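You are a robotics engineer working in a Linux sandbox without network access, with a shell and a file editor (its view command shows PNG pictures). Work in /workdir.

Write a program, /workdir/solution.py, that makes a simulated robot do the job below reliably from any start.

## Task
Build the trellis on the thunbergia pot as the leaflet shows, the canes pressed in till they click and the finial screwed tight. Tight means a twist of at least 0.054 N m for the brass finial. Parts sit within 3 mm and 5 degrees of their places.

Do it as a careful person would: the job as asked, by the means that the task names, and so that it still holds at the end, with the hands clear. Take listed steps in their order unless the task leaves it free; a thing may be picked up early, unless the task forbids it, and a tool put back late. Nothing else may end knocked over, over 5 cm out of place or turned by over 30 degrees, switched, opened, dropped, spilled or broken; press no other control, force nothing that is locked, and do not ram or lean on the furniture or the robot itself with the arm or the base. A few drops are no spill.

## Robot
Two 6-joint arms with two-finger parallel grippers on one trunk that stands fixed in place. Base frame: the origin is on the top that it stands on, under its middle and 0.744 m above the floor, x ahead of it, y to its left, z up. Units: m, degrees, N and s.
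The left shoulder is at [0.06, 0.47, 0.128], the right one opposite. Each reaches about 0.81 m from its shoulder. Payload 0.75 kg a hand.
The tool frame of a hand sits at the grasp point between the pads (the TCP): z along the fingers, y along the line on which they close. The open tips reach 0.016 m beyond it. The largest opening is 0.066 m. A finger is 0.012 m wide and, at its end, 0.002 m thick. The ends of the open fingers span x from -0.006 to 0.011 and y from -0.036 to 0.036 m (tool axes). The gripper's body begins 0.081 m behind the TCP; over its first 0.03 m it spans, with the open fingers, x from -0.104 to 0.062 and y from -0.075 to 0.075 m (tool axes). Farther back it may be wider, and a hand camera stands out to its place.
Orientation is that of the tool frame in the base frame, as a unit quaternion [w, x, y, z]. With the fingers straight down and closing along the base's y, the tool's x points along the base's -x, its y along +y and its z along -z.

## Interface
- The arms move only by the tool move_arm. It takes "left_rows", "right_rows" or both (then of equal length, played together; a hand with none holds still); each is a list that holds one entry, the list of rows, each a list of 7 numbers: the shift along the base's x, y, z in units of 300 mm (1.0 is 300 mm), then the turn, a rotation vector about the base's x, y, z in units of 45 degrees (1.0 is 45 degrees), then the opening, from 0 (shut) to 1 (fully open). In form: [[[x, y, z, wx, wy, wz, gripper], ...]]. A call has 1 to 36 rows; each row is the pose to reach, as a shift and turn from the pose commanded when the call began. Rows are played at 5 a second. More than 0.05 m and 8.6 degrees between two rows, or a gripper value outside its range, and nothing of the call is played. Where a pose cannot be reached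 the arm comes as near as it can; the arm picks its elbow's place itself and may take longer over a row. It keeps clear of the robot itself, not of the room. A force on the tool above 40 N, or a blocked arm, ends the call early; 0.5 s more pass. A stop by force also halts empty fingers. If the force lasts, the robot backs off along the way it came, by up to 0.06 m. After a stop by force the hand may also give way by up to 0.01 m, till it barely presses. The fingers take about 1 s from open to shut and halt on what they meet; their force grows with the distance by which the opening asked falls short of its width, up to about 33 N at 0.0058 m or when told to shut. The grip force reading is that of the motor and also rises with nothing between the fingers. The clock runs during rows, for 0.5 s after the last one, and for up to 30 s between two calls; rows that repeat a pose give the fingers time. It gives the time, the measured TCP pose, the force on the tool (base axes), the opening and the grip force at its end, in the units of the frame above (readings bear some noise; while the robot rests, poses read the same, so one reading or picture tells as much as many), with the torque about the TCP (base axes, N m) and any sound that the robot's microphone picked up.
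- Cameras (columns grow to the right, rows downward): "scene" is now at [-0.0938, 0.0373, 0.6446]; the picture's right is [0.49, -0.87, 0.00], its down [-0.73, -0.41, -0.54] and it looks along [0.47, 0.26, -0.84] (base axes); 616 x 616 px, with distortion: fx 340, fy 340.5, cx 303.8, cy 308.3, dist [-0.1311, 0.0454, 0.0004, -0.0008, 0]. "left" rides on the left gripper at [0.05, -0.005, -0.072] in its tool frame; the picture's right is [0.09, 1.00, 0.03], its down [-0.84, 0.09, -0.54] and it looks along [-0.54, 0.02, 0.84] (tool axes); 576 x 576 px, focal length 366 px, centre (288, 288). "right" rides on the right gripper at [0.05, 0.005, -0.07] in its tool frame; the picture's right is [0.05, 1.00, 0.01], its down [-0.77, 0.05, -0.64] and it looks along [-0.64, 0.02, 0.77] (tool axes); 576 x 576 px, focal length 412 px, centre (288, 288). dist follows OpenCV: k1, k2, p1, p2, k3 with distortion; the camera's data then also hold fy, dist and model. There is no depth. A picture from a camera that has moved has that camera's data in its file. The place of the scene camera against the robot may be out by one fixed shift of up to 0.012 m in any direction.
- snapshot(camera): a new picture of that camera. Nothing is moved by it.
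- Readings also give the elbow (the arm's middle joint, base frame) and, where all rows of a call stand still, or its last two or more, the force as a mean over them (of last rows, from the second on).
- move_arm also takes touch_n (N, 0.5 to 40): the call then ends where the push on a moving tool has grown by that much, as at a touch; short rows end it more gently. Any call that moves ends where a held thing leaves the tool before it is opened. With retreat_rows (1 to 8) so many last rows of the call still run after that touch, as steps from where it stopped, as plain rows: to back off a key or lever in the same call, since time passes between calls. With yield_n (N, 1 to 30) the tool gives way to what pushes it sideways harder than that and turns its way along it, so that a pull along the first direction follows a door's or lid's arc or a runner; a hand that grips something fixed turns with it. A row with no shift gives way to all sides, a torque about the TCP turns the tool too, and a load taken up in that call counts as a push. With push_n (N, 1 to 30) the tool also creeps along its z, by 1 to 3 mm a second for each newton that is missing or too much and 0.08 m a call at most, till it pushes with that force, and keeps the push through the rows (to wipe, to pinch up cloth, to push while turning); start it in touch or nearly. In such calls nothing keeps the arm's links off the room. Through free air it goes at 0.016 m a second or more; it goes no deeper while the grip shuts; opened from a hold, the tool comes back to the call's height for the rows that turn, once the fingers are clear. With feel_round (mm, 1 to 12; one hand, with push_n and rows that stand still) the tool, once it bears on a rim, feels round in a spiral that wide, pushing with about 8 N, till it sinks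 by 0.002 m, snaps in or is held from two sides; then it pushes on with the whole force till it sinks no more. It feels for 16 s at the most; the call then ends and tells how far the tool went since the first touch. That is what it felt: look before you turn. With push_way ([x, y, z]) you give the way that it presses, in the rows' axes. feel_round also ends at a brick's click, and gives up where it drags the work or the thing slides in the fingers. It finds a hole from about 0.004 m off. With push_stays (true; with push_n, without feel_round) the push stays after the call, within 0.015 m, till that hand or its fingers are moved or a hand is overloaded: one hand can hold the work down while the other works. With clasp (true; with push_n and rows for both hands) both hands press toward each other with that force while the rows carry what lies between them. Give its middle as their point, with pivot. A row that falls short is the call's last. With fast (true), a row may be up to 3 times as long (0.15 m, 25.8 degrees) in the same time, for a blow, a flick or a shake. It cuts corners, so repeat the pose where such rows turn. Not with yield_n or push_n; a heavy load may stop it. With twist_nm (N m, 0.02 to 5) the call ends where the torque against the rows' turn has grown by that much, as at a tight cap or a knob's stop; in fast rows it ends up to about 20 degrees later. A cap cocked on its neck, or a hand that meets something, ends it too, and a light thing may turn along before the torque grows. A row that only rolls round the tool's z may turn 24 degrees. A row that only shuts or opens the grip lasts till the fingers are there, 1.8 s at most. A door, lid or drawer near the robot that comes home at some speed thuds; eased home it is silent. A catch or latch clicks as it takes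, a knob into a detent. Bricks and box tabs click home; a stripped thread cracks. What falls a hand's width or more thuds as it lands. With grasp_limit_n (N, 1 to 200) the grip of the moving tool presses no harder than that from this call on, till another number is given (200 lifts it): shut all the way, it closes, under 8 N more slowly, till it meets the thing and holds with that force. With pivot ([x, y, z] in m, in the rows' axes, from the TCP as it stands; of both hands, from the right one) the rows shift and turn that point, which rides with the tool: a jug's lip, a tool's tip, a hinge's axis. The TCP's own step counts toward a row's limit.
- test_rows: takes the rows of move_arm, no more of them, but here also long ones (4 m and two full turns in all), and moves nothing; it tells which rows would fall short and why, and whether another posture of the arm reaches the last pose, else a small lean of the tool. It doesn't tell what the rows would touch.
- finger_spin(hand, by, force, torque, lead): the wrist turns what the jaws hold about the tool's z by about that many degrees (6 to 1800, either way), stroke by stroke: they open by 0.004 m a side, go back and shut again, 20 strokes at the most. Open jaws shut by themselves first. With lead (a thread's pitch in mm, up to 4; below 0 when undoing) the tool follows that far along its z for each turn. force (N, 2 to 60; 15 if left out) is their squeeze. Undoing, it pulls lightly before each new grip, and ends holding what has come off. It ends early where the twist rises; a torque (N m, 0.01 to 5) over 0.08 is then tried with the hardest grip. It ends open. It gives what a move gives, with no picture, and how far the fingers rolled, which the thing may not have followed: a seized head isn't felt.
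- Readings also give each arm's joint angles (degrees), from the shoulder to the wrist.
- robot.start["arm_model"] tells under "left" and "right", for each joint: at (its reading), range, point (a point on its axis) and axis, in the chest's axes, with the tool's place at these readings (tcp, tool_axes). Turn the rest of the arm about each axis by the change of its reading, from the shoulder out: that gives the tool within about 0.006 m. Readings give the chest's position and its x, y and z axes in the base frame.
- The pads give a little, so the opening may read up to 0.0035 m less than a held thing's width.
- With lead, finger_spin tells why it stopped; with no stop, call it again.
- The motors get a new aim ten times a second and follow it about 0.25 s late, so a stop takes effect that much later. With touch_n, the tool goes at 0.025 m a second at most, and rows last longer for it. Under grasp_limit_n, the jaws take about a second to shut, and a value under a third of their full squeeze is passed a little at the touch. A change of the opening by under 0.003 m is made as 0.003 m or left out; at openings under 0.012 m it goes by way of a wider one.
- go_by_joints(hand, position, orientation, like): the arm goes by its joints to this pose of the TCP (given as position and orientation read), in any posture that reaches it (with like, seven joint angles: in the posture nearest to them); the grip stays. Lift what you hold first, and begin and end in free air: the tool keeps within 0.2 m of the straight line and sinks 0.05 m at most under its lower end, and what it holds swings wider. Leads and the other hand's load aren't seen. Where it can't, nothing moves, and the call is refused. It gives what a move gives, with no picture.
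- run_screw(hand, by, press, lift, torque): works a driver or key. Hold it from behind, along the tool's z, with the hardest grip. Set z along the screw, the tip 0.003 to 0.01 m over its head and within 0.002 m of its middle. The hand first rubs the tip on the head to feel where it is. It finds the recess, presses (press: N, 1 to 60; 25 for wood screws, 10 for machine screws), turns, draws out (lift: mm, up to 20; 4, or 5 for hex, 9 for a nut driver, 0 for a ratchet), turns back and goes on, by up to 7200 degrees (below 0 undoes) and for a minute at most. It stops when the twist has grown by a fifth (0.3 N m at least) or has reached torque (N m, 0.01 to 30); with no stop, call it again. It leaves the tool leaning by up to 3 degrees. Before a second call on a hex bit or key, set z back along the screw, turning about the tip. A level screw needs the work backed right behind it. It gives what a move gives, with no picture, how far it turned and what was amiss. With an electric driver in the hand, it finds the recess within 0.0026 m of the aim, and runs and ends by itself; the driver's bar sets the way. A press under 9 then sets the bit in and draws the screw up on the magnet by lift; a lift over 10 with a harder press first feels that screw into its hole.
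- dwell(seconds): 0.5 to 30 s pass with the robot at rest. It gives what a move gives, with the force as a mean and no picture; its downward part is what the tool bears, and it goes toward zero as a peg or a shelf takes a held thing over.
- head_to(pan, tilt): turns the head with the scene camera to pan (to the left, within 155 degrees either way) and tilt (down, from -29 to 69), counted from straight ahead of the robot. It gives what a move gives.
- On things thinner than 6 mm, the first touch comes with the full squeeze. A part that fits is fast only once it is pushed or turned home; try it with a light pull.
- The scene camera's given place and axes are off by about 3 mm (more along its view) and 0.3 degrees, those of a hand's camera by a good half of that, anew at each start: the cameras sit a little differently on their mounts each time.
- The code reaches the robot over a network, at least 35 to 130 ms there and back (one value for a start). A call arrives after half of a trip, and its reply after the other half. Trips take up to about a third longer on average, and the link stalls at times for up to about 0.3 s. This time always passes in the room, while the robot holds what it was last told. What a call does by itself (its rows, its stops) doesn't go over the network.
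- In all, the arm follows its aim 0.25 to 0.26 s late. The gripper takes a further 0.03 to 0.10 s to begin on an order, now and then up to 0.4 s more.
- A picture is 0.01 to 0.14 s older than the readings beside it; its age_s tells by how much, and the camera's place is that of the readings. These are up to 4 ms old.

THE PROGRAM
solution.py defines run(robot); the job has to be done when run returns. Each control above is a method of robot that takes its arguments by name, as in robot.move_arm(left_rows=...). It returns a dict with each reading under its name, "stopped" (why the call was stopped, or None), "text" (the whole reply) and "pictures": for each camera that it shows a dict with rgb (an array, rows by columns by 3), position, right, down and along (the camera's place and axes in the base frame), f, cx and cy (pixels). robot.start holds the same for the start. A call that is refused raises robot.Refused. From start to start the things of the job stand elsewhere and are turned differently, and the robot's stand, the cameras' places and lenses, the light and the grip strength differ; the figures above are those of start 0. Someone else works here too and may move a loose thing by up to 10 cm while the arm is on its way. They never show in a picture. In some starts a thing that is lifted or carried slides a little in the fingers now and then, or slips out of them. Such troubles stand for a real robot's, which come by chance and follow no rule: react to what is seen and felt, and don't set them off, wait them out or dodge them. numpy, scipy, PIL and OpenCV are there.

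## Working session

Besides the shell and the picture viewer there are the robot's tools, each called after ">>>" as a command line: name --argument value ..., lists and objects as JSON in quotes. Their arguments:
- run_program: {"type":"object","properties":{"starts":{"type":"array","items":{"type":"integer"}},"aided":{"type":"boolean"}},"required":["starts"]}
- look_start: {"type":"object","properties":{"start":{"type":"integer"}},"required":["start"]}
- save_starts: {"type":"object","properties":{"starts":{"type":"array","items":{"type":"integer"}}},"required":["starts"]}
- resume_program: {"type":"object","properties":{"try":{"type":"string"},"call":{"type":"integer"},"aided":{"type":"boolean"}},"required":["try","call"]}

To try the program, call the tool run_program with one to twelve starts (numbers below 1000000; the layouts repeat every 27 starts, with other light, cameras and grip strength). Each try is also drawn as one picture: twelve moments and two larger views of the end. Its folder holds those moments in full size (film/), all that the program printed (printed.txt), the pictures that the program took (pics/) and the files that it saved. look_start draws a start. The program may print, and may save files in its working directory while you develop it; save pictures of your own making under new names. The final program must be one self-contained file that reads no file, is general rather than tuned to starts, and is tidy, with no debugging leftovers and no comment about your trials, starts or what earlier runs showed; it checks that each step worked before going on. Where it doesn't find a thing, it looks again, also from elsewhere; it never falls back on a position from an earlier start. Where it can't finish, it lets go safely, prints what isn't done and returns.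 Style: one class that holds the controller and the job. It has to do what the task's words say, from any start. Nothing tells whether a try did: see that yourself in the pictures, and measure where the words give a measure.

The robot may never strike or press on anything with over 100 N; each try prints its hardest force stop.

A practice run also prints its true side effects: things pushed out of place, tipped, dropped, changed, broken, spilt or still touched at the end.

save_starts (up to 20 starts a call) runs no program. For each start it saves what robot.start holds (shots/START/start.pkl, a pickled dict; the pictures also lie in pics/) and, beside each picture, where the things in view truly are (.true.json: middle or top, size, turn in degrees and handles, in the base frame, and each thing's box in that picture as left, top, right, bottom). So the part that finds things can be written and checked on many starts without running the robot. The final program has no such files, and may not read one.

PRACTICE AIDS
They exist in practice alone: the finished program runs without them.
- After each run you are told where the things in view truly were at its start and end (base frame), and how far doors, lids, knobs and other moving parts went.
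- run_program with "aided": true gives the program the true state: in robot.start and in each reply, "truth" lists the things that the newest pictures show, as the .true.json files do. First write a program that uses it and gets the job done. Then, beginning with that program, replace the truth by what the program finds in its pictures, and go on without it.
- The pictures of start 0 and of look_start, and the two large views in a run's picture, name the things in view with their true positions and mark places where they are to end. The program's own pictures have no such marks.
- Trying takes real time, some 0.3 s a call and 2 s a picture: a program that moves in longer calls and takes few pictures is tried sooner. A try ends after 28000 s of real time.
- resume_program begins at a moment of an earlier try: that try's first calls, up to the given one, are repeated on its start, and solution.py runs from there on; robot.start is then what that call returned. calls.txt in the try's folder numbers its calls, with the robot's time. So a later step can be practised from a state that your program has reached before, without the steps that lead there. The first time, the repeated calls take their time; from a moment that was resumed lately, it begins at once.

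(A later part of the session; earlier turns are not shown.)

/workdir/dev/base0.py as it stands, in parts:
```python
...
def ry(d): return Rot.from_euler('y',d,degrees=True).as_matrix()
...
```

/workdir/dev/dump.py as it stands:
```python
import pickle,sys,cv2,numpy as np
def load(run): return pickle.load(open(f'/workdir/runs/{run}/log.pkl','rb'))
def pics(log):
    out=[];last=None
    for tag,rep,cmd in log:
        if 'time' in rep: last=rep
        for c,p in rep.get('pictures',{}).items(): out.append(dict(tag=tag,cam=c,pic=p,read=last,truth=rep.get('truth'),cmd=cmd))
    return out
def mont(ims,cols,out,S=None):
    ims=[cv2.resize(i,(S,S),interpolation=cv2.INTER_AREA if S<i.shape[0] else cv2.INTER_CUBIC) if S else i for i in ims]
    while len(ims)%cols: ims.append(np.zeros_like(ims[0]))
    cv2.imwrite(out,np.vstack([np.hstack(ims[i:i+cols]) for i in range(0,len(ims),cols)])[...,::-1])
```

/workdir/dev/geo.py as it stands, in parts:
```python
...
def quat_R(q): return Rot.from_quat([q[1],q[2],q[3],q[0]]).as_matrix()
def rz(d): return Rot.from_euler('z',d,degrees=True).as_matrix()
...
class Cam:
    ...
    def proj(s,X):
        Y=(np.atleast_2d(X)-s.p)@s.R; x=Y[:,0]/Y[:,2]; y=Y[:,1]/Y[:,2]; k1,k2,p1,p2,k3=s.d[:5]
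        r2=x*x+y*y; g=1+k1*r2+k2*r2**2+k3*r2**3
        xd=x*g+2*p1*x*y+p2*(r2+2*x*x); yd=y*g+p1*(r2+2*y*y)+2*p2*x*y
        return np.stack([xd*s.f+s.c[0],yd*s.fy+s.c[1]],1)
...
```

View /workdir/dev/a.png

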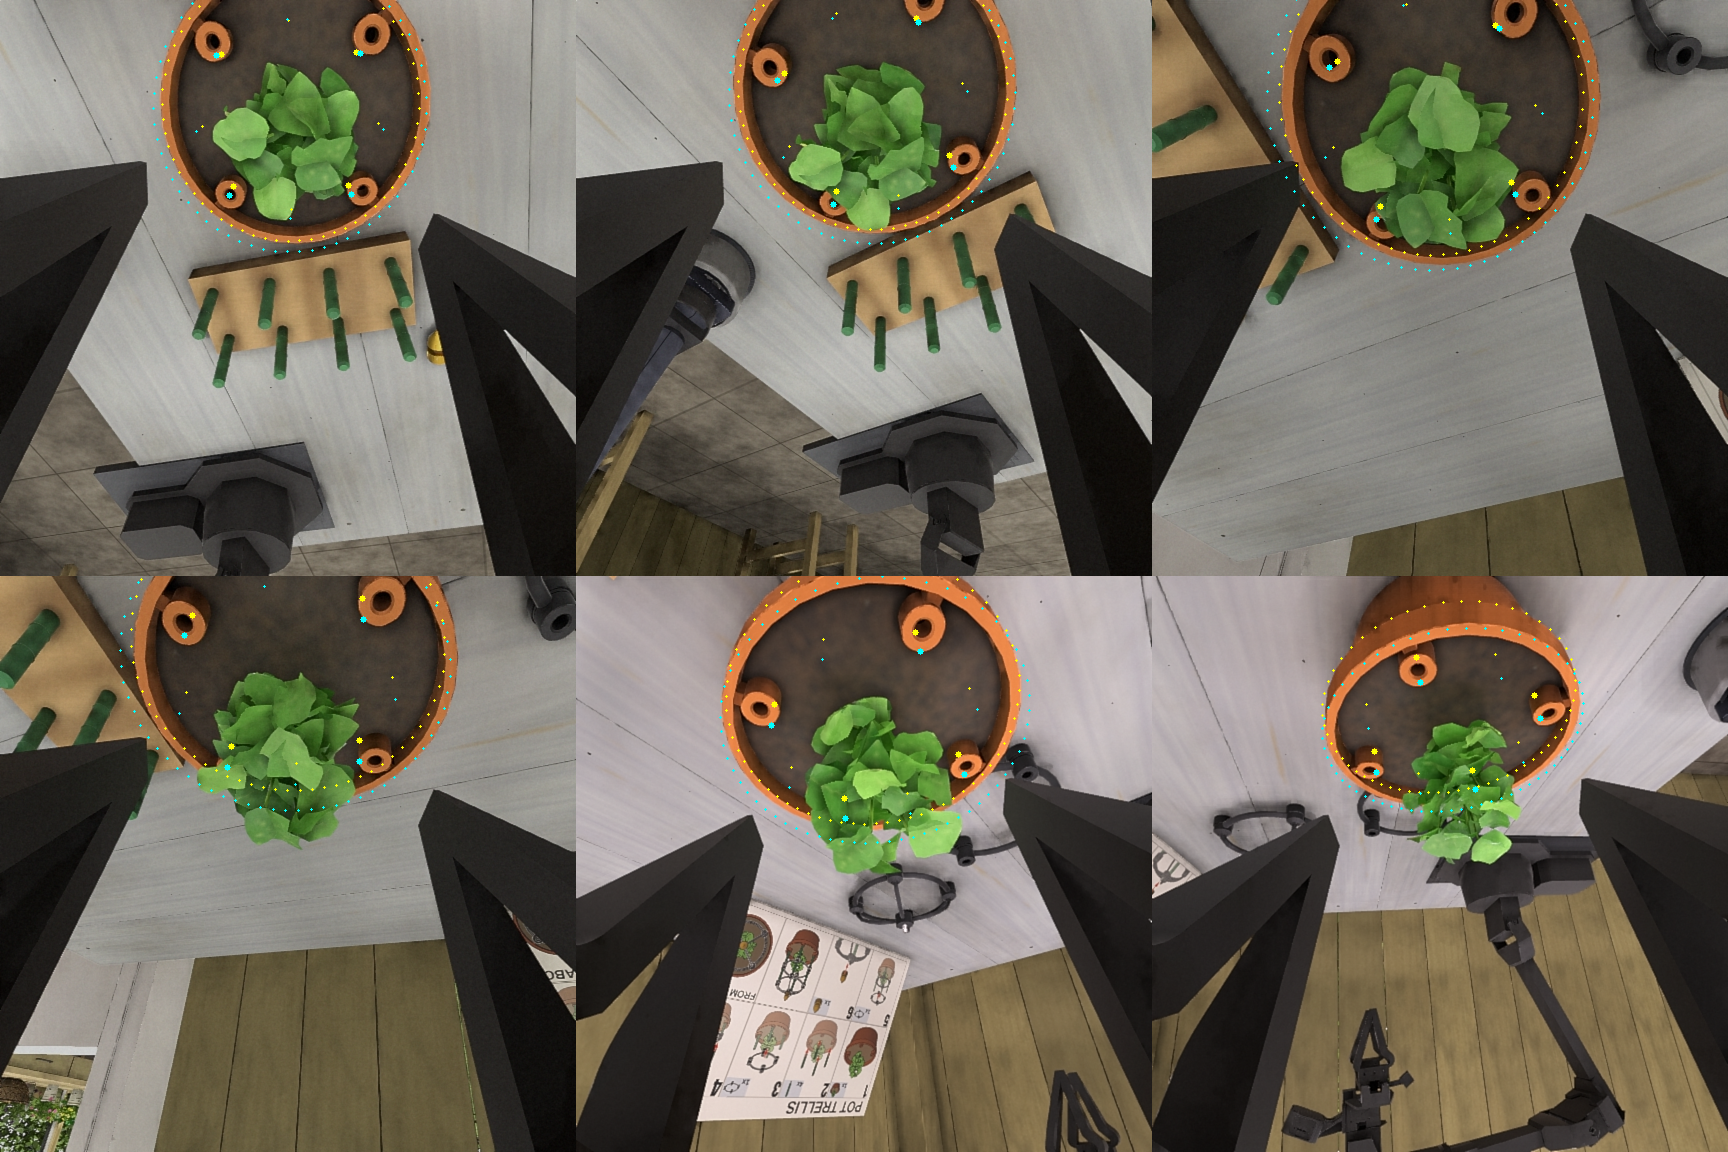

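```bash
cd /workdir/dev; cat > ef.py <<'E'
from geo import *
from scipy.ndimage import map_coordinates
RED,GREEN,LIGHT,DARK,BRASS=range(5)
def channels(rgb,blur=0.8):
    f=cv2.GaussianBlur(rgb.astype(np.float32),(0,0),blur); r,g,b=f[...,0],f[...,1],f[...,2]; l=(r+g+b)/3
    return np.stack([r-(g+b)/2,g-(r+b)/2,l,-l,(r+g)/2-b])
def circle(c,r,ch,sign=1,n=24,axis=np.array([0,0,1.]),a0=0,a1=360):
    a=np.radians(a0+(np.arange(n)+.5)*(a1-a0)/n)
    e1=np.cross([0,1,0],axis); e1/=np.linalg.norm(e1); e2=np.cross(axis,e1)
    u=np.outer(np.cos(a),e1)+np.outer(np.sin(a),e2)
    return np.c_[c+r*u,np.cross(axis,u),sign*u,np.full(n,ch)]
def tube(P,T,r,ch,eye):
    v=P-eye; v=v-T*(v*T).sum(1)[:,None]; d=np.linalg.norm(v,axis=1)[:,None]; v/=d; w=np.cross(T,v)
    r=np.reshape(r,(-1,1)); k=r/d; out=[]
    for s in(1,-1):
        o=s*w*np.sqrt(1-k*k)-v*k; out.append(np.c_[P+r*o,T,o,np.full(len(P),ch)])
    return np.vstack(out)
def rod(a,b,r,ch,eye,n=8):
    t=(np.arange(n)+.5)/n; d=(b-a)/np.linalg.norm(b-a)
    return tube(a+np.outer(t,b-a),np.tile(d,(n,1)),r,ch,eye)
def image_edges(cam,E):
    uv=cam.proj(E[:,:3]); t=cam.proj(E[:,:3]+1e-4*E[:,3:6])-uv; o=cam.proj(E[:,:3]+1e-4*E[:,6:9])-uv
    n=np.c_[t[:,1],-t[:,0]]; n/=np.linalg.norm(n,axis=1)[:,None]+1e-12; n*=np.sign((n*o).sum(1))[:,None]
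    return uv,n
def search(C,uv,n,ch,rng,thr=3):
    s=np.arange(-rng-1,rng+1.01,0.5); q=uv[:,None]+s[None,:,None]*n[:,None]
    v=map_coordinates(C,[np.repeat(ch,len(s)),q[...,1].ravel(),q[...,0].ravel()],order=1,mode='nearest').reshape(len(uv),-1)
    g=v[:,:-2]-v[:,2:]; s=s[1:-1]
    pk=(g[:,1:-1]>=g[:,:-2])&(g[:,1:-1]>g[:,2:])&(g[:,1:-1]>thr)
    sc=np.where(pk,np.sqrt(np.abs(g[:,1:-1]))*np.exp(-0.5*(s[1:-1]/rng)**2),0); k=sc.argmax(1)+1; i=np.arange(len(uv))
    a,b,c=g[i,k-1],g[i,k],g[i,k+1]; off=s[k]+0.25*(a-c)/np.minimum(a-2*b+c,-1e-6)
    H,W=C.shape[1:]
    ok=(sc.max(1)>0)&(uv[:,0]>3)&(uv[:,1]>3)&(uv[:,0]<W-4)&(uv[:,1]<H-4)
    return uv+off[:,None]*n,ok,b
def moved(cam,x,about):
    c=Cam.__new__(Cam); c.__dict__.update(cam.__dict__); D=Rot.from_rotvec(x[3:6]).as_matrix()
    c.R=D@cam.R; c.p=about+D@(cam.p-about)+x[:3]; return c
def coarse(C,uv,n,ch,rng=40,step=2):
    H,W=C.shape[1:]; best=None
    G={c:(cv2.GaussianBlur(cv2.Sobel(C[c],-1,1,0)/8,(0,0),1.5),cv2.GaussianBlur(cv2.Sobel(C[c],-1,0,1)/8,(0,0),1.5)) for c in np.unique(ch)}
    gx=np.zeros_like(C); gy=np.zeros_like(C)
    for c in G: gx[c],gy[c]=G[c]
    s=np.arange(-rng,rng+1,step); S=np.stack(np.meshgrid(s,s),-1).reshape(-1,2); m=uv.mean(0)
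    for sc in(0.94,0.97,1,1.03,1.06):
      for a in(-4,-2,0,2,4):
        A=sc*rz(a)[:2,:2]; u=np.rint((uv-m)@A.T+m).astype(int)[None]+S[:,None]
        ok=(u[...,0]>=0)&(u[...,0]<W)&(u[...,1]>=0)&(u[...,1]<H); x=u[...,0].clip(0,W-1); y=u[...,1].clip(0,H-1)
        v=(np.tanh(-(gx[ch,y,x]*n[:,0]+gy[ch,y,x]*n[:,1])/8)*ok).sum(1); k=v.argmax()
        if best is None or v[k]>best[0]: best=(v[k],(uv-m)@A.T+m+S[k])
    return best
def solve(f,x,sig,x0=None,it=3,scale=1.0):
    x0=np.zeros(len(x)) if x0 is None else x0
    for _ in range(it):
        r=f(x); J=np.stack([(f(x+1e-6*e)-r)/1e-6 for e in np.eye(len(x))],1); w=1/(1+(r/scale)**2)**2/ (0.5**2)
        Hh=J.T@(J*w[:,None])+np.diag(1/sig**2); x=x-np.linalg.solve(Hh,J.T@(w*r)+(x-x0)/sig**2)
    return x,np.linalg.inv(Hh)
def track(C,model,x,sig,rngs=(8,4,2.5,2),wide=0):
    """model(x)->(cam,E)"""
    cam,E=model(x); ch=E[:,9].astype(int)
    def P(x): c,e=model(x); return c.proj(e[:,:3])
    if wide:
        uv,n=image_edges(cam,E); ins=(np.abs(uv-288)<330).all(1); v,q=coarse(C,uv[ins],n[ins],ch[ins],wide)
        x,_=solve(lambda x:(P(x)[ins]-q).ravel()/10,x,sig,scale=100)
    for rng in rngs:
        uv,n=image_edges(*model(x)); q,ok,g=search(C,uv,n,ch,rng)
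        x,cov=solve(lambda x:((P(x)-q)*n).sum(1)[ok],x,sig,scale=rng/2)
    r=((P(x)-q)*n).sum(1)
    return x,cov,dict(q=q,n=n,ok=ok&(abs(r)<1.5),r=r,uv=P(x),g=g)
def draw(im,info,k=1):
    im=cv2.resize(im,None,fx=k,fy=k,interpolation=cv2.INTER_CUBIC)
    for u,o in zip(info['uv'],info['ok']): cv2.circle(im,tuple(np.int32(np.clip((u+.5)*k-.5,-1e4,1e4)*16)),16,(0,255,255) if o else (255,0,255),-1,shift=4)
    return im
E
cat > t2.py <<'E'
from dump import *; from ef import *
from scipy.optimize import least_squares
P=[p for p in pics(load('005_start23')) if p['tag']=='pot']
C0=np.array([0.261,0.058,0.078])
def pot(g):
    Ri,Rs,dz,ro,ri,yaw=g; E=[circle(C0,0.0885,RED,1,80),circle(C0,Ri,RED,-1,80)]
    for k in range(4):
        a=np.radians(-102+45+90*k)+yaw; c=C0+[Rs*np.cos(a),Rs*np.sin(a),dz]
        E+=[circle(c,ro,RED,1,20),circle(c,ri,RED,-1,14)]
    return np.vstack(E)
g=np.array([0.082,0.067,0.0,0.0095,0.004,0]); sig=np.array([.02]*3+[.1]*3)
for p in P: p['C']=channels(p['pic']['rgb']); p['c']=Cam(p['pic']); p['x']=np.zeros(6); p['tcp']=np.array(p['read'][p['cam']+'_position'])
for it in range(4):
    E=pot(g); A=np.zeros((6,6)); b=np.zeros(6)
    for p in P:
        p['x'],cov,p['i']=track(p['C'],lambda x:(moved(p['c'],x,p['tcp']),E),p['x'],sig,wide=40 if it==0 else 0)
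        i=p['i']; f=lambda z:((moved(p['c'],z[:6],p['tcp']).proj(pot(z[6:])[:,:3])-i['q'])*i['n']).sum(1)[i['ok']]
        z=np.r_[p['x'],g]; r=f(z); J=np.stack([(f(z+1e-6*e)-r)/1e-6 for e in np.eye(12)],1)
        Q=np.eye(len(r))-J[:,:6]@np.linalg.pinv(J[:,:6]); Jg=Q@J[:,6:]; A+=Jg.T@Jg; b+=Jg.T@r
    g=g-np.linalg.solve(A,b); print(g.round(5),np.mean([p['i']['ok'].sum() for p in P]),np.mean([p['i']['r'][p['i']['ok']].std() for p in P]))
for p in P:
    R=quat_R(p['read'][p['cam']+'_orientation'])
    print(p['cam'],p['i']['ok'].sum(),(p['x'][:3]*1000).round(1),np.degrees(p['x'][3:]).round(1),'tool',np.degrees(R.T@p['x'][3:]).round(1),p['read'][p['cam']+'_joint angles'])
pickle.dump([(p['cam'],p['x'],p['read'],p['cmd'][p['cam']]) for p in P],open('poses23.pkl','wb'))
mont([draw(P[i]['pic']['rgb'],P[i]['i'],2)[:600,250:950] for i in (6,13,25,29)],2,'a.png')
E
python3 t2.py
```

```text
[ 0.08243  0.06765  0.00106  0.0102   0.00411 -0.07438] 166.5 0.6188864814266004
[ 0.08245  0.06778  0.00148  0.0105   0.00417 -0.65003] 205.5625 0.49762793505038944
[ 0.08245  0.06805  0.00135  0.01054  0.00411 -0.76917] 112.15625 0.33715896434591375
[ 0.08246  0.06795  0.0012   0.01054  0.00439 -0.59728] 109.15625 0.35453662872303693
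left 115 [-1.4 -1.5 -5. ] [-0.7  0.5 -2.1] tool [-0.2 -0.7  2.1] [59.4, 21.4, 0.0, 55.5, 2.6, 104.6, -82.6]
left 113 [ 0.4 -4.1 -4.2] [-1.1 -0.3 -3.5] tool [ 0.3 -0.4  3.6] [41.7, 21.5, 0.0, 53.2, 21.5, 109.1, -91.8]
left 124 [-2.7 -2.  -4.6] [-0.5  0.1 -1.2] tool [-0.2 -0.4  1.2] [58.4, 21.5, 0.0, 48.8, 2.8, 110.6, -73.0]
left 93 [ 3.  -5.8 -4.3] [-1.  -0.2 -6.8] tool [ 1.4 -0.3  6.8] [47.4, 13.4, 0.0, 74.8, 18.8, 91.4, -78.8]
left 101 [ 2.5 -4.5 -3.8] [-1.1 -0.6 -3.8] tool [ 0.8 -0.4  3.8] [38.1, 7.1, 0.0, 83.1, 27.1, 89.1, -82.4]
left 101 [ 4.3 -5.5 -4.6] [ -0.7   0.  -13.4] tool [ 1.4 -0.2 13.4] [57.0, 13.7, 0.0, 69.5, 6.9, 94.7, -60.1]
left 4 [-0.1 -0.3 -2.3] [-0.1  0.   0. ] tool [-0.  -0.2 -0. ] [64.3, 31.4, 0.0, 29.9, -4.2, 124.1, -51.4]
left 98 [13.8 -8.7 -4.4] [ -1.   -0.3 -11.9] tool [ 3.2 -0.3 11.5] [45.6, 3.6, 0.0, 80.8, 17.4, 89.9, -63.1]
left 86 [ 2.9 -4.1 -3.6] [-0.7 -0.6 -5.1] tool [ 1.4 -0.3  5. ] [46.8, 1.3, 0.0, 95.8, 22.6, 73.1, -62.9]
left 84 [-5.8 -3.2 -4.1] [-0.6 -0.2  3.9] tool [-1.1 -0.7 -3.7] [56.9, 2.4, 0.0, 88.8, 8.9, 77.4, -33.8]
left 94 [-3.6 -2.3 -4.3] [-0.8 -0.4  0.4] tool [-0.3 -0.8 -0.3] [57.4, -6.3, 0.0, 98.2, 8.0, 71.1, -21.0]
left 106 [ 4.3  1.6 -4.6] [-0.8 -0.2 -6.6] tool [ 1.7 -0.7  6.4] [63.8, -3.8, 0.0, 86.5, 0.6, 84.2, 0.9]
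left 129 [-2.5 -3.8 -4.9] [-0.5  0.1  0.6] tool [ 0.3 -0.3 -0.6] [65.0, 13.1, 0.0, 60.2, 0.4, 105.0, 16.0]
left 124 [-0.5 -2.2 -5.1] [-0.6  0.2 -3.7] tool [ 0.4 -0.1  3.8] [64.4, 18.9, 0.0, 59.7, 1.3, 103.3, 31.1]
left 124 [-1.9 -2.2 -5. ] [-0.7 -0.1 -0.9] tool [ 0.5 -0.4  1. ] [63.5, 21.9, 0.0, 55.4, 2.7, 106.0, 31.3]
left 92 [ 2.8  3.8 -4.2] [ 0.   0.2 -5.9] tool [2.7 0.1 5.2] [81.8, -4.1, 0.0, 102.4, -23.4, 66.9, 58.6]
left 89 [ 1.5  2.5 -4.5] [-0.2  0.1 -5. ] tool [1.9 0.  4.7] [77.7, -1.7, 0.0, 92.1, -14.9, 76.8, 50.8]
left 131 [-0.8 -2.3 -4.9] [-0.6  0.2 -1.1] tool [0.6 0.  1.1] [66.4, 19.7, 0.0, 50.4, 0.8, 110.4, 48.3]
left 133 [ 0.2 -2.  -4.8] [-0.7  0.4 -0.1] tool [0.8 0.2 0.2] [62.6, 29.1, 0.0, 34.5, 6.2, 120.4, 54.5]
left 105 [ 0.4 -9.1 -5.1] [-0.5  0.2  6.9] tool [-0.6  0.3 -6.9] [74.2, 15.6, 0.0, 64.6, -8.7, 98.2, 71.3]
left 122 [ 0.2  0.2 -5. ] [-0.7  0.3 -7.2] tool [0.3 0.5 7.2] [64.5, 21.2, 0.0, 54.5, 2.7, 104.8, 75.0]
left 110 [ 0.1 -1.8 -5. ] [-0.7  0.2  0.7] tool [ 0.6  0.4 -0.7] [66.7, 21.1, 0.0, 60.8, -1.4, 99.0, 81.5]
right 96 [-4.6  6.4  0.4] [ 1.  -0.4 -4.5] tool [ 0.9 -0.7  4.4] [81.9, 26.6, 0.0, 57.6, -19.1, 85.8, 62.2]
right 119 [-3.4  1.4  0.1] [ 0.9 -0.4 -1.3] tool [-0.  -0.9  1.3] [78.1, 21.5, 0.0, 60.7, -10.8, 85.6, 38.0]
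right 118 [-4.3  1.9 -0.1] [ 0.8 -0.3 -1.7] tool [ 0.4 -0.8  1.7] [77.7, 12.6, 0.0, 80.3, -12.8, 67.7, 32.8]
right 124 [-6.   1.3 -0.4] [ 0.8 -0.4 -3.4] tool [ 1.1 -0.9  3.2] [72.1, 12.5, 0.0, 76.4, -3.5, 72.3, 11.8]
right 99 [-5.1  1.5 -0.1] [ 0.5 -0.2 -6.1] tool [ 1.2 -0.6  6. ] [69.5, 26.3, 0.0, 55.9, -0.2, 86.1, 2.0]
right 142 [-7.5 -0.7 -0.3] [ 0.6 -0.3 -5.9] tool [ 1.  -0.7  5.8] [66.7, 29.6, 0.0, 34.8, 2.8, 107.5, -12.7]
right 111 [-1.7 -2.4 -2.4] [ 0.3 -0.4 -1.6] tool [ 1.  -0.2  1.3] [56.6, 21.9, 0.0, 69.0, 20.2, 77.2, -54.2]
right 136 [-3.5 -4.3 -3.9] [-0.  -0.5 -1.5] tool [1.2 0.2 1.1] [45.2, 12.6, 0.0, 78.7, 30.9, 77.9, -68.8]
right 139 [-1.5 -3.2 -3.1] [ 0.1 -0.5 -0.9] tool [0.8 0.1 0.5] [49.6, 16.2, 0.0, 72.8, 27.1, 79.4, -65.6]
right 131 [-1.9 -4.8 -2.7] [ 0.2 -0.4 -2.1] tool [1.1 0.  1.8] [50.4, 30.5, 0.0, 39.4, 22.0, 103.9, -66.4]
```

View /workdir/dev/a.png

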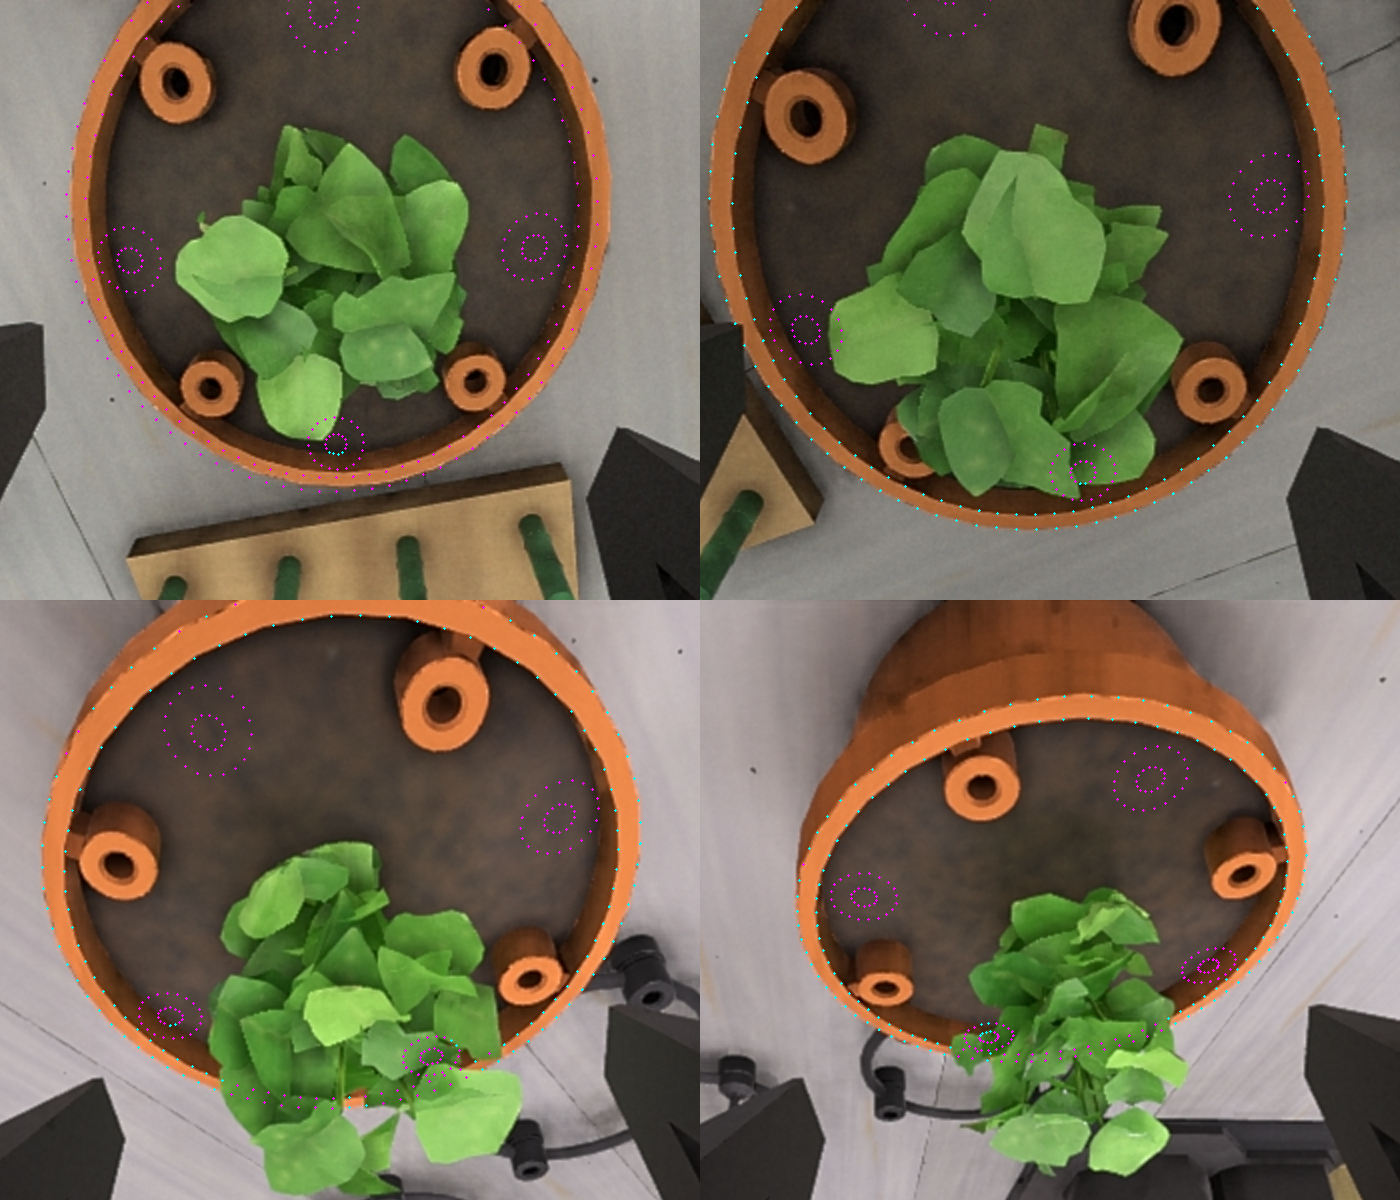

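```bash
cd /workdir/dev; python3 - <<'E'
import re
s=open('t2.py').read()
s=s.replace("+yaw; c=","; c=").replace("g=g-np.linalg.solve(A,b)","g=g-np.linalg.solve(A+1e-3*np.eye(6),b)").replace(",80)",",240)")
s=s.replace("mont([draw","""
res=np.array([np.where(p['i']['ok'],p['i']['r'],np.nan)[:480] for p in P]); m=np.nanmean(res,0)
a=np.radians((np.arange(240)+.5)*1.5+102)
for off in(0,240):
    z=[np.mean(np.nan_to_num(m[off:off+240])*np.exp(-1j*k*a)) for k in range(1,70)]; k=np.argsort(-np.abs(z))[:3]; print(k+1,np.abs(z)[k],np.degrees(np.angle(z)[k]))
mont([draw""")
open('t2.py','w').write(s)
E
python3 t2.py
```

```text
[0.08244 0.06765 0.00104 0.01017 0.0041  0.     ] 382.0 0.47691849056537367
[0.08245 0.06778 0.00147 0.0105  0.00417 0.     ] 421.21875 0.43016714386819577
[0.08245 0.06779 0.00151 0.01052 0.00417 0.     ] 424.21875 0.353392281263473
[0.08245 0.06779 0.00151 0.01052 0.00417 0.     ] 424.1875 0.3525142127066816
left 398 [-2.5 -1.1 -4.8] [-0.7  0.2 -1. ] tool [-0.3 -0.6  1. ] [59.4, 21.4, 0.0, 55.5, 2.6, 104.6, -82.6]
left 391 [-2.7 -0.3 -4.2] [-1.1 -0.3 -0.8] tool [-0.7 -0.4  1.2] [41.7, 21.5, 0.0, 53.2, 21.5, 109.1, -91.8]
left 450 [-2.6 -1.2 -4.8] [-0.7  0.1 -1.1] tool [-0.4 -0.5  1.1] [58.4, 21.5, 0.0, 48.8, 2.8, 110.6, -73.0]
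left 344 [-2.2 -1.6 -4.2] [-0.9 -0.3 -0.8] tool [-0.5 -0.5  1. ] [47.4, 13.4, 0.0, 74.8, 18.8, 91.4, -78.8]
left 395 [-2.2 -1.6 -3.8] [-1.  -0.6 -0.7] tool [-0.6 -0.5  1.1] [38.1, 7.1, 0.0, 83.1, 27.1, 89.1, -82.4]
left 382 [-2.5 -1.8 -4.7] [-0.7 -0.  -0.9] tool [-0.3 -0.6  1. ] [57.0, 13.7, 0.0, 69.5, 6.9, 94.7, -60.1]
left 508 [-1.8 -1.5 -5.2] [-0.5  0.4 -1.1] tool [ 0.1 -0.6  1.1] [64.3, 31.4, 0.0, 29.9, -4.2, 124.1, -51.4]
left 397 [-2.2 -1.3 -4.3] [-0.9 -0.3 -0.8] tool [-0.4 -0.7  1. ] [45.6, 3.6, 0.0, 80.8, 17.4, 89.9, -63.1]
left 335 [-2.2 -2.1 -3.9] [-0.8 -0.6 -0.6] tool [-0.4 -0.6  0.9] [46.8, 1.3, 0.0, 95.8, 22.6, 73.1, -62.9]
left 308 [-2.  -2.5 -4.2] [-0.7 -0.2 -0.8] tool [ 0.  -0.7  0.9] [56.9, 2.4, 0.0, 88.8, 8.9, 77.4, -33.8]
left 337 [-1.8 -2.3 -4.1] [-0.6 -0.3 -0.8] tool [ 0.1 -0.7  0.8] [57.4, -6.3, 0.0, 98.2, 8.0, 71.1, -21.0]
left 365 [-1.6 -2.5 -4. ] [-0.5 -0.  -0.9] tool [ 0.4 -0.5  0.8] [63.8, -3.8, 0.0, 86.5, 0.6, 84.2, 0.9]
left 479 [-1.3 -2.9 -4.8] [-0.5  0.2 -1. ] tool [ 0.5 -0.2  1. ] [65.0, 13.1, 0.0, 60.2, 0.4, 105.0, 16.0]
left 470 [-0.3 -2.8 -5. ] [-0.6  0.4 -1. ] tool [ 0.7 -0.   1. ] [64.4, 18.9, 0.0, 59.7, 1.3, 103.3, 31.1]
left 470 [-0.5 -2.1 -4.9] [-0.7  0.3 -1. ] tool [ 0.7 -0.1  1.1] [63.5, 21.9, 0.0, 55.4, 2.7, 106.0, 31.3]
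left 373 [-0.6 -2.6 -4.2] [-0.   0.3 -0.8] tool [0.5 0.2 0.6] [81.8, -4.1, 0.0, 102.4, -23.4, 66.9, 58.6]
left 357 [-0.7 -2.6 -4.2] [-0.2  0.3 -0.9] tool [0.6 0.1 0.7] [77.7, -1.7, 0.0, 92.1, -14.9, 76.8, 50.8]
left 511 [-0.3 -2.  -4.9] [-0.7  0.3 -1. ] tool [0.7 0.1 1. ] [66.4, 19.7, 0.0, 50.4, 0.8, 110.4, 48.3]
left 522 [-0.4 -1.7 -4.9] [-0.8  0.3 -1.1] tool [0.7 0.1 1.2] [62.6, 29.1, 0.0, 34.5, 6.2, 120.4, 54.5]
left 403 [-0.2 -2.  -4.7] [-0.4  0.3 -1. ] tool [0.5 0.3 1. ] [74.2, 15.6, 0.0, 64.6, -8.7, 98.2, 71.3]
left 457 [ 0.1 -1.4 -4.9] [-0.7  0.2 -1. ] tool [0.6 0.4 1. ] [64.5, 21.2, 0.0, 54.5, 2.7, 104.8, 75.0]
left 374 [ 0.2 -1.1 -4.9] [-0.8  0.3 -1. ] tool [0.7 0.5 1. ] [66.7, 21.1, 0.0, 60.8, -1.4, 99.0, 81.5]
right 381 [-2.6  0.2  0.5] [ 1.  -0.3  1. ] tool [-1.1 -0.6 -0.6] [81.9, 26.6, 0.0, 57.6, -19.1, 85.8, 62.2]
right 451 [-1.6 -0.8  0.4] [ 0.8 -0.3  0.8] tool [-0.7 -0.8 -0.7] [78.1, 21.5, 0.0, 60.7, -10.8, 85.6, 38.0]
right 448 [-1.5 -1.  -0. ] [ 0.9 -0.3  1. ] tool [-0.7 -0.8 -0.8] [77.7, 12.6, 0.0, 80.3, -12.8, 67.7, 32.8]
right 464 [-0.9 -1.8 -0.3] [ 0.8 -0.4  0.9] tool [-0.4 -0.9 -0.8] [72.1, 12.5, 0.0, 76.4, -3.5, 72.3, 11.8]
right 371 [-0.8 -1.2 -0.2] [ 0.7 -0.3  0.8] tool [-0.2 -0.7 -0.8] [69.5, 26.3, 0.0, 55.9, -0.2, 86.1, 2.0]
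right 525 [ 0.1 -2.3 -0.2] [ 0.5 -0.2  0.5] tool [ 0.1 -0.6 -0.5] [66.7, 29.6, 0.0, 34.8, 2.8, 107.5, -12.7]
right 430 [ 1.3 -1.4 -2.4] [ 0.3 -0.4  0.9] tool [ 0.1 -0.1 -1. ] [56.6, 21.9, 0.0, 69.0, 20.2, 77.2, -54.2]
right 492 [ 2.  -2.2 -4.1] [ 0.  -0.5  0.9] tool [-0.1  0.2 -1. ] [45.2, 12.6, 0.0, 78.7, 30.9, 77.9, -68.8]
right 508 [ 1.8 -2.  -3.3] [ 0.1 -0.4  0.9] tool [-0.   0.1 -1. ] [49.6, 16.2, 0.0, 72.8, 27.1, 79.4, -65.6]
right 478 [ 2.8 -1.7 -2.7] [ 0.1 -0.3  0.6] tool [ 0.1  0.1 -0.7] [50.4, 30.5, 0.0, 39.4, 22.0, 103.9, -66.4]
[32  2 64] [0.12165479 0.02987288 0.02529606] [ 178.24949872  167.51524599 -174.31005315]
[32 64  1] [0.14332205 0.0282304  0.02721642] [   1.54375886   -6.67350427 -171.72181687]
```

```bash
cd /workdir/dev; python3 -c "
from dump import *
P=pics(load('005_start23'))
def cr(i,x,y,w): return cv2.resize(P[i]['pic']['rgb'][y:y+w,x:x+w],(500,500),interpolation=cv2.INTER_CUBIC)
def br(im): return np.uint8(255*(im/255)**0.6)
mont([cr(56,200,120,200),cr(58,140,210,200),cr(47,200,70,190),cr(51,190,70,190),br(cr(12,370,0,140)),br(cr(12,150,130,120)),br(cr(4,220,80,140)),br(cr(2,420,10,140)),br(cr(4,400,40,140))],3,'a.png')
"
```

```text
(no output)
```

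View /workdir/dev/a.png

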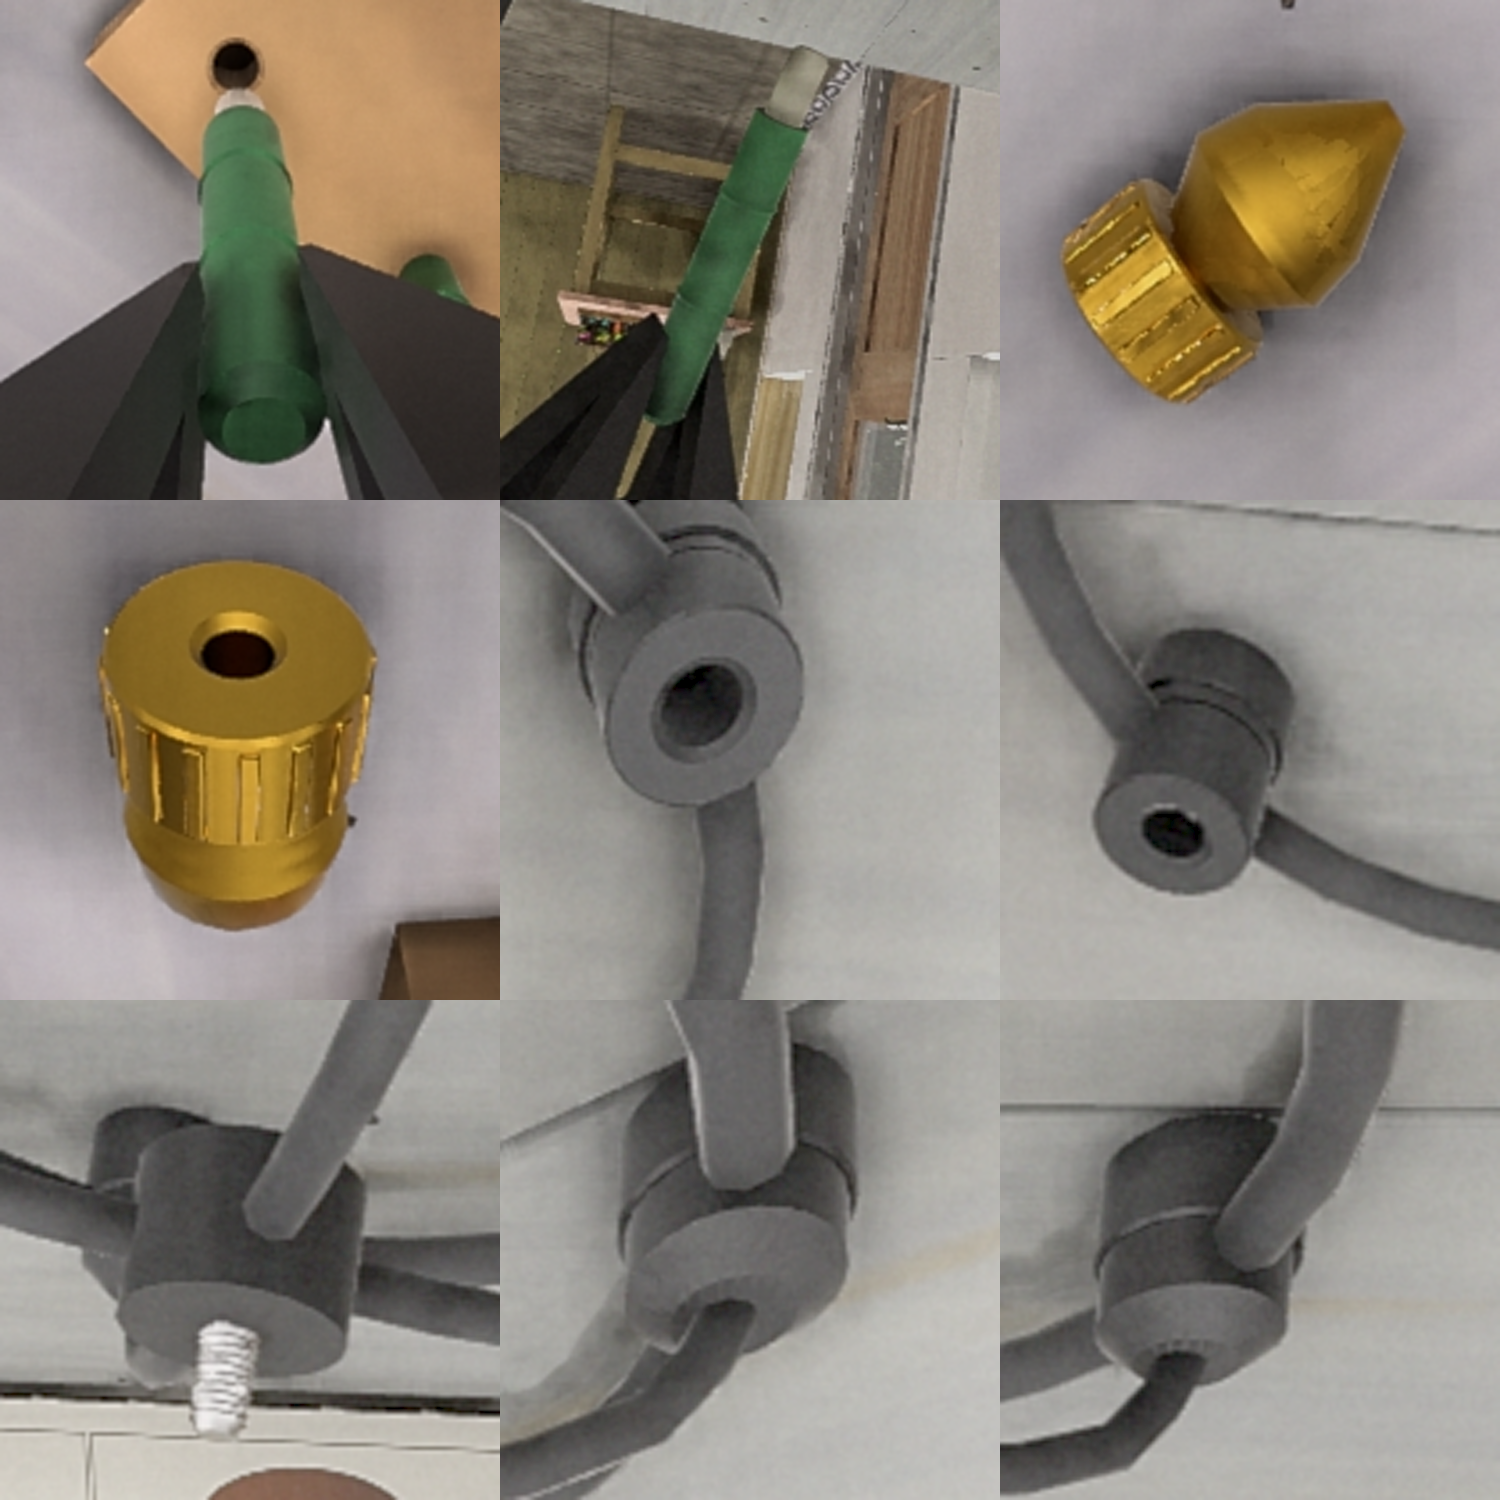

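```bash
cd /workdir/dev; cat > t3.py <<'E'
from dump import *; from ef import *
import sys
A=np.radians(np.arange(24)*15)
def verts(S):
    S=np.array(S,float); a,b=S[:,:3],S[:,3:6]; d=b-a; d/=np.linalg.norm(d,axis=1)[:,None]
    e1=np.cross(d,[0.3,0.8,0.52]); e1/=np.linalg.norm(e1,axis=1)[:,None]; e2=np.cross(d,e1)
    u=(e1[:,None]*np.cos(A)[:,None]+e2[:,None]*np.sin(A)[:,None])*1.0057
    return np.concatenate([a[:,None]+S[:,6,None,None]*u,b[:,None]+S[:,7,None,None]*u],1)
def outline(cam,V,gap=4):
    uv=cam.proj(V.reshape(-1,3)).reshape(len(V),-1,2); mask=np.zeros((576*2,576*2),np.uint8); out=[]
    for k,p in enumerate(uv):
        h=cv2.convexHull(p.astype(np.float32),returnPoints=False).ravel(); cv2.fillConvexPoly(mask,np.int32(p[h]*2*16),1,shift=4)
        j=np.roll(h,-1); d=p[j]-p[h]; L=np.linalg.norm(d,axis=1); cum=np.r_[0,np.cumsum(L)]; s=np.arange(gap/2,cum[-1],gap); e=np.searchsorted(cum,s)-1; t=(s-cum[e])/L[e]
        out.append(np.c_[k*48+h[e],k*48+j[e],t,p[h[e]]+t[:,None]*d[e],d[e,1]/L[e],-d[e,0]/L[e]])
    o=np.vstack(out); ok=np.ones(len(o),bool)
    for m in(1.2,3):
        q=np.rint((o[:,3:5]+m*o[:,5:7])*2).astype(int); ins=((q>=0)&(q<1152)).all(1); q=q.clip(0,1151); ok&=ins&(mask[q[:,1],q[:,0]]==0)
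    return o[ok]
def pts(V,o): V=V.reshape(-1,3); return V[o[:,0].astype(int)]*(1-o[:,2:3])+V[o[:,1].astype(int)]*o[:,2:3]
def lathe(xy,prof): return [[*xy,z0,*xy,z1,r0,r1] for (z0,r0),(z1,r1) in zip(prof,prof[1:]) if abs(z1-z0)>1e-5]
def chain(P,r): return [[*a,*b,r,r] for a,b in zip(P,P[1:])]
R0=0.0676; U=[np.array([np.cos(a),np.sin(a)]) for a in np.radians([45,135,225,315])]
def ring(R,z,r): return chain([[R*np.cos(a),R*np.sin(a),z] for a in np.radians(np.arange(33)*11.25)],r)
def hoop(g):
    rb,H,Rr,zr,rt=g; return sum([lathe(R0*u,[(0,rb),(H,rb)]) for u in U],[])+ring(Rr,zr,rt)
def crown(g):
    rb,H,H2,rb2,Rr,zr,rt,ra,rh,h0,h1,rs,h2,r1,z1,z2,z3,z4=g
    S=sum([lathe(R0*u,[(0,rb),(H,rb),(H2,rb2)])+chain([[*(r*u),z] for r,z in((R0,0.022),(r1,z1),(0.045,z2),(0.025,z3),(0.008,z4))],ra) for u in U],[])+ring(Rr,zr,rt)
    return S+lathe((0,0),[(h0,rh),(h1,rh)])
def finial(g):
    rb,h1,h2,r2,h3,r3,h4,r4,h5,r5=g; S=lathe((0,0),[(0,rb),(h1,rb),(h1,.006),(h2,r2),(h3,r3),(h4,r4),(h5,r5)]); return S
def cane(g):
    r,h,r2=g; return lathe((0,0),[(0.0148,r),(h,r),(0.087,r2)])
name=sys.argv[1]; P=[p for p in pics(load('005_start23')) if p['tag']==name]
if name=='hoop': f,g,ch,T=hoop,[.0105,.031,.0676,.019,.004],DARK,(rz(-3),[.249,.26,-.002])
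if name=='crown': f,g,ch,T=crown,[.0105,.02,.025,.005,.0676,.016,.004,.003,.012,.038,.054,.0025,.0645,.062,.033,.041,.045,.046],DARK,(rz(20),[.423,.359,-.002])
if name=='finial':
    f,g,ch=finial,[.0117,.0125,.0155,.006,.021,.0105,.028,.0098,.04,.002],BRASS; R=rz(float(sys.argv[2]))@ry(90); T=(R,np.array([.355,-.22,.01])-R[:,2]*.02)
g=np.array(g); g0=g.copy(); sig=np.array([.01]*3+[.03]*3); world=lambda g:verts(f(g))@T[0].T+T[1]
for p in P: p['C']=channels(p['pic']['rgb']); p['c']=Cam(p['pic']); p['x']=np.zeros(6); p['tcp']=np.array(p['read'][p['cam']+'_position'])
for it in range(10):
    V=world(g); n=len(g); A_=np.eye(n)/0.003**2*0.3; b=A_@(g-g0); Vd=[world(g+1e-6*e) for e in np.eye(n)]
    for p in P:
        cam=lambda x:moved(p['c'],x,p['tcp'])
        if it==0:
            o=outline(cam(p['x']),V); X=pts(V,o); v,q=coarse(p['C'],o[:,3:5],o[:,5:7],np.full(len(o),ch),30)
            p['x'],_=solve(lambda x:(cam(x).proj(X)-q).ravel()/10,p['x'],sig,scale=100)
        for rng in((8,4) if it<4 else (3,2)):
            o=outline(cam(p['x']),V); X=pts(V,o); N=o[:,5:7]; q,ok,_=search(p['C'],o[:,3:5],N,np.full(len(o),ch),rng,6)
            F=lambda x,X=X:((cam(x).proj(X)-q)*N).sum(1)
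            p['x'],_=solve(lambda x:F(x)[ok],p['x'],sig,scale=rng/2)
        r=F(p['x']); w=ok/(1+(r/(rng/2))**2); J=np.stack([(F(p['x']+1e-6*e)-r)/1e-6 for e in np.eye(6)],1)*w[:,None]; Jg=np.stack([(F(p['x'],pts(v,o))-r)/1e-6 for v in Vd],1)*w[:,None]
        Hi=np.linalg.inv(J.T@J+np.diag(1/sig**2)*0.25); A_+=Jg.T@Jg-Jg.T@J@Hi@J.T@Jg; b+=Jg.T@(r*w)
        p['i']=dict(uv=cam(p['x']).proj(X),ok=ok&(abs(r)<1.5),r=r)
    g=g-np.linalg.solve(A_,b)
print((g*1000).round(2),np.mean([p['i']['ok'].mean() for p in P]),np.mean([p['i']['r'][p['i']['ok']].std() for p in P]))
for p in P: print((p['x'][:3]*1000).round(1),np.degrees(p['x'][3:]).round(1))
if name=='finial': mont([draw(p['pic']['rgb'],p['i'],2)[100:550,380:830] for p in P[:3]],3,f'{name}.png')
else: mont([draw(p['pic']['rgb'],p['i'],2)[:520,150:1100] for p in (P[2],P[4])],2,f'{name}.png')
E
python3 t3.py hoop; python3 t3.py crown; python3 t3.py finial 125; python3 t3.py finial 35;  python3 t3.py finial -145 ; python3 t3.py finial -55
```

```text
[10.63 31.49 67.75 19.69  3.56] 0.9003837276227707 0.3848978923100601
[-2.  -1.6  1. ] [-0.9 -0.6 -1.1]
[-2.1 -2.   1.3] [-0.8 -0.7 -1.1]
[-1.6 -2.8  0.9] [-0.4  0.1 -1.4]
[-0.7 -2.8  1.4] [-0.4 -0.2 -1.3]
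[-1.  -2.9  0.3] [-0.6  0.1 -1.3]
[ 0.3 -1.4  1.1] [-0.3  0.5 -1.4]
[-0.4 -0.3  0.6] [-0.3  0.6 -1.5]
[10.79 19.78 24.34  5.93 67.86 14.33  3.46  2.73 11.86 38.13 54.27  2.5
 64.5  61.09 35.54 42.95 46.11 46.  ] 0.8607233041162187 0.4188932166184355
[-0.2 -1.1  1.3] [-0.4 -1.2 -0.7]
[-0.4 -2.6  0.7] [-0.4 -0.4 -1.1]
[ 0.9 -0.7  1.8] [ 0.4 -1.  -0.6]
[ 0.8 -2.4  0.1] [-0.6 -0.1 -1.2]
[ 0.6 -0.6  1.4] [ 0.4 -0.7 -0.7]
[ 1.  -1.2  0.4] [-0.4  0.2 -1.2]
[ 0.9 -0.4  0. ] [-0.6  0.1 -1.2]
[ 3.57  6.3  12.14  5.95 21.37 10.8  24.5  12.74 30.71 12.52] 0.24103570720545933 0.547351918637664
[-2.7  4.7 10.6] [-0.4 -0.9  5.5]
[  4.2 -11.3   1.2] [ 0.   0.2 -0.8]
[-15.1  -2.9  24.7] [-2.  -1.1  3.2]
[-4.2 -3.9 12.1] [ 0.2  1.3 -0.7]
[-0.1 -3.6  3.2] [-0.9 -0.2  9.8]
[ -1.6 -10.2  10.7] [ 1.   0.7 -3.9]
[15.48 10.98 11.73  5.14 16.91  9.61 25.36 10.7  33.63  5.75] 0.18101294207296445 0.6649620616639487
[1.4 0.2 5.5] [-0.5  0.7  0.8]
[0.2 3.4 5.3] [-0.3  1.  -5.1]
[  1.9   1.4 -14.6] [-0.6  0.8  0.9]
[-0.8 -2.5  1.9] [-0.9 -1.  -6.1]
[  3.2 -22.9  23.6] [-1.3  0.7 -0.1]
[ 11.6 -12.2  17.3] [-0.  -0.1  1.6]
[11.68  8.59 13.32  7.45 14.79  8.09 14.09  7.78 33.66 -5.78] 0.09217020784989353 0.4521863523111254
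[11.7  9.2 -8.6] [ 0.4 -0.7 -1. ]
[-0.3 -1.   6.4] [-0.2  0.7  1.1]
[-1.6 -5.7  2.7] [ 0.1 -0.2  0.2]
[-2.8 -1.7 -1.2] [ 0.1 -0.1  0.6]
[1.2 0.4 0.7] [-1.8  2.6 -1.7]
[-1.6  5.7 -3.6] [ 0.3  0.5 -0. ]
[ 3.47  8.46 14.05  9.05 19.8   9.41 24.31  5.5  36.36  1.77] 0.19580498139498825 0.5023268494453802
[-3.6 10.4  3.6] [-0.3 -0.1 -0.4]
[ 0.3  0.2 -1.8] [-1.6 -1.3  1.2]
[1.2 9.2 0.1] [-0.6 -0.7  1.2]
[-6.6  4.4  3. ] [0.1 0.2 0.4]
[-9.9  8.4  5.1] [-0.5 -0.3  0.7]
[ 1.6 -8.4 11.8] [ 0.3 -0.5  3.7]
```

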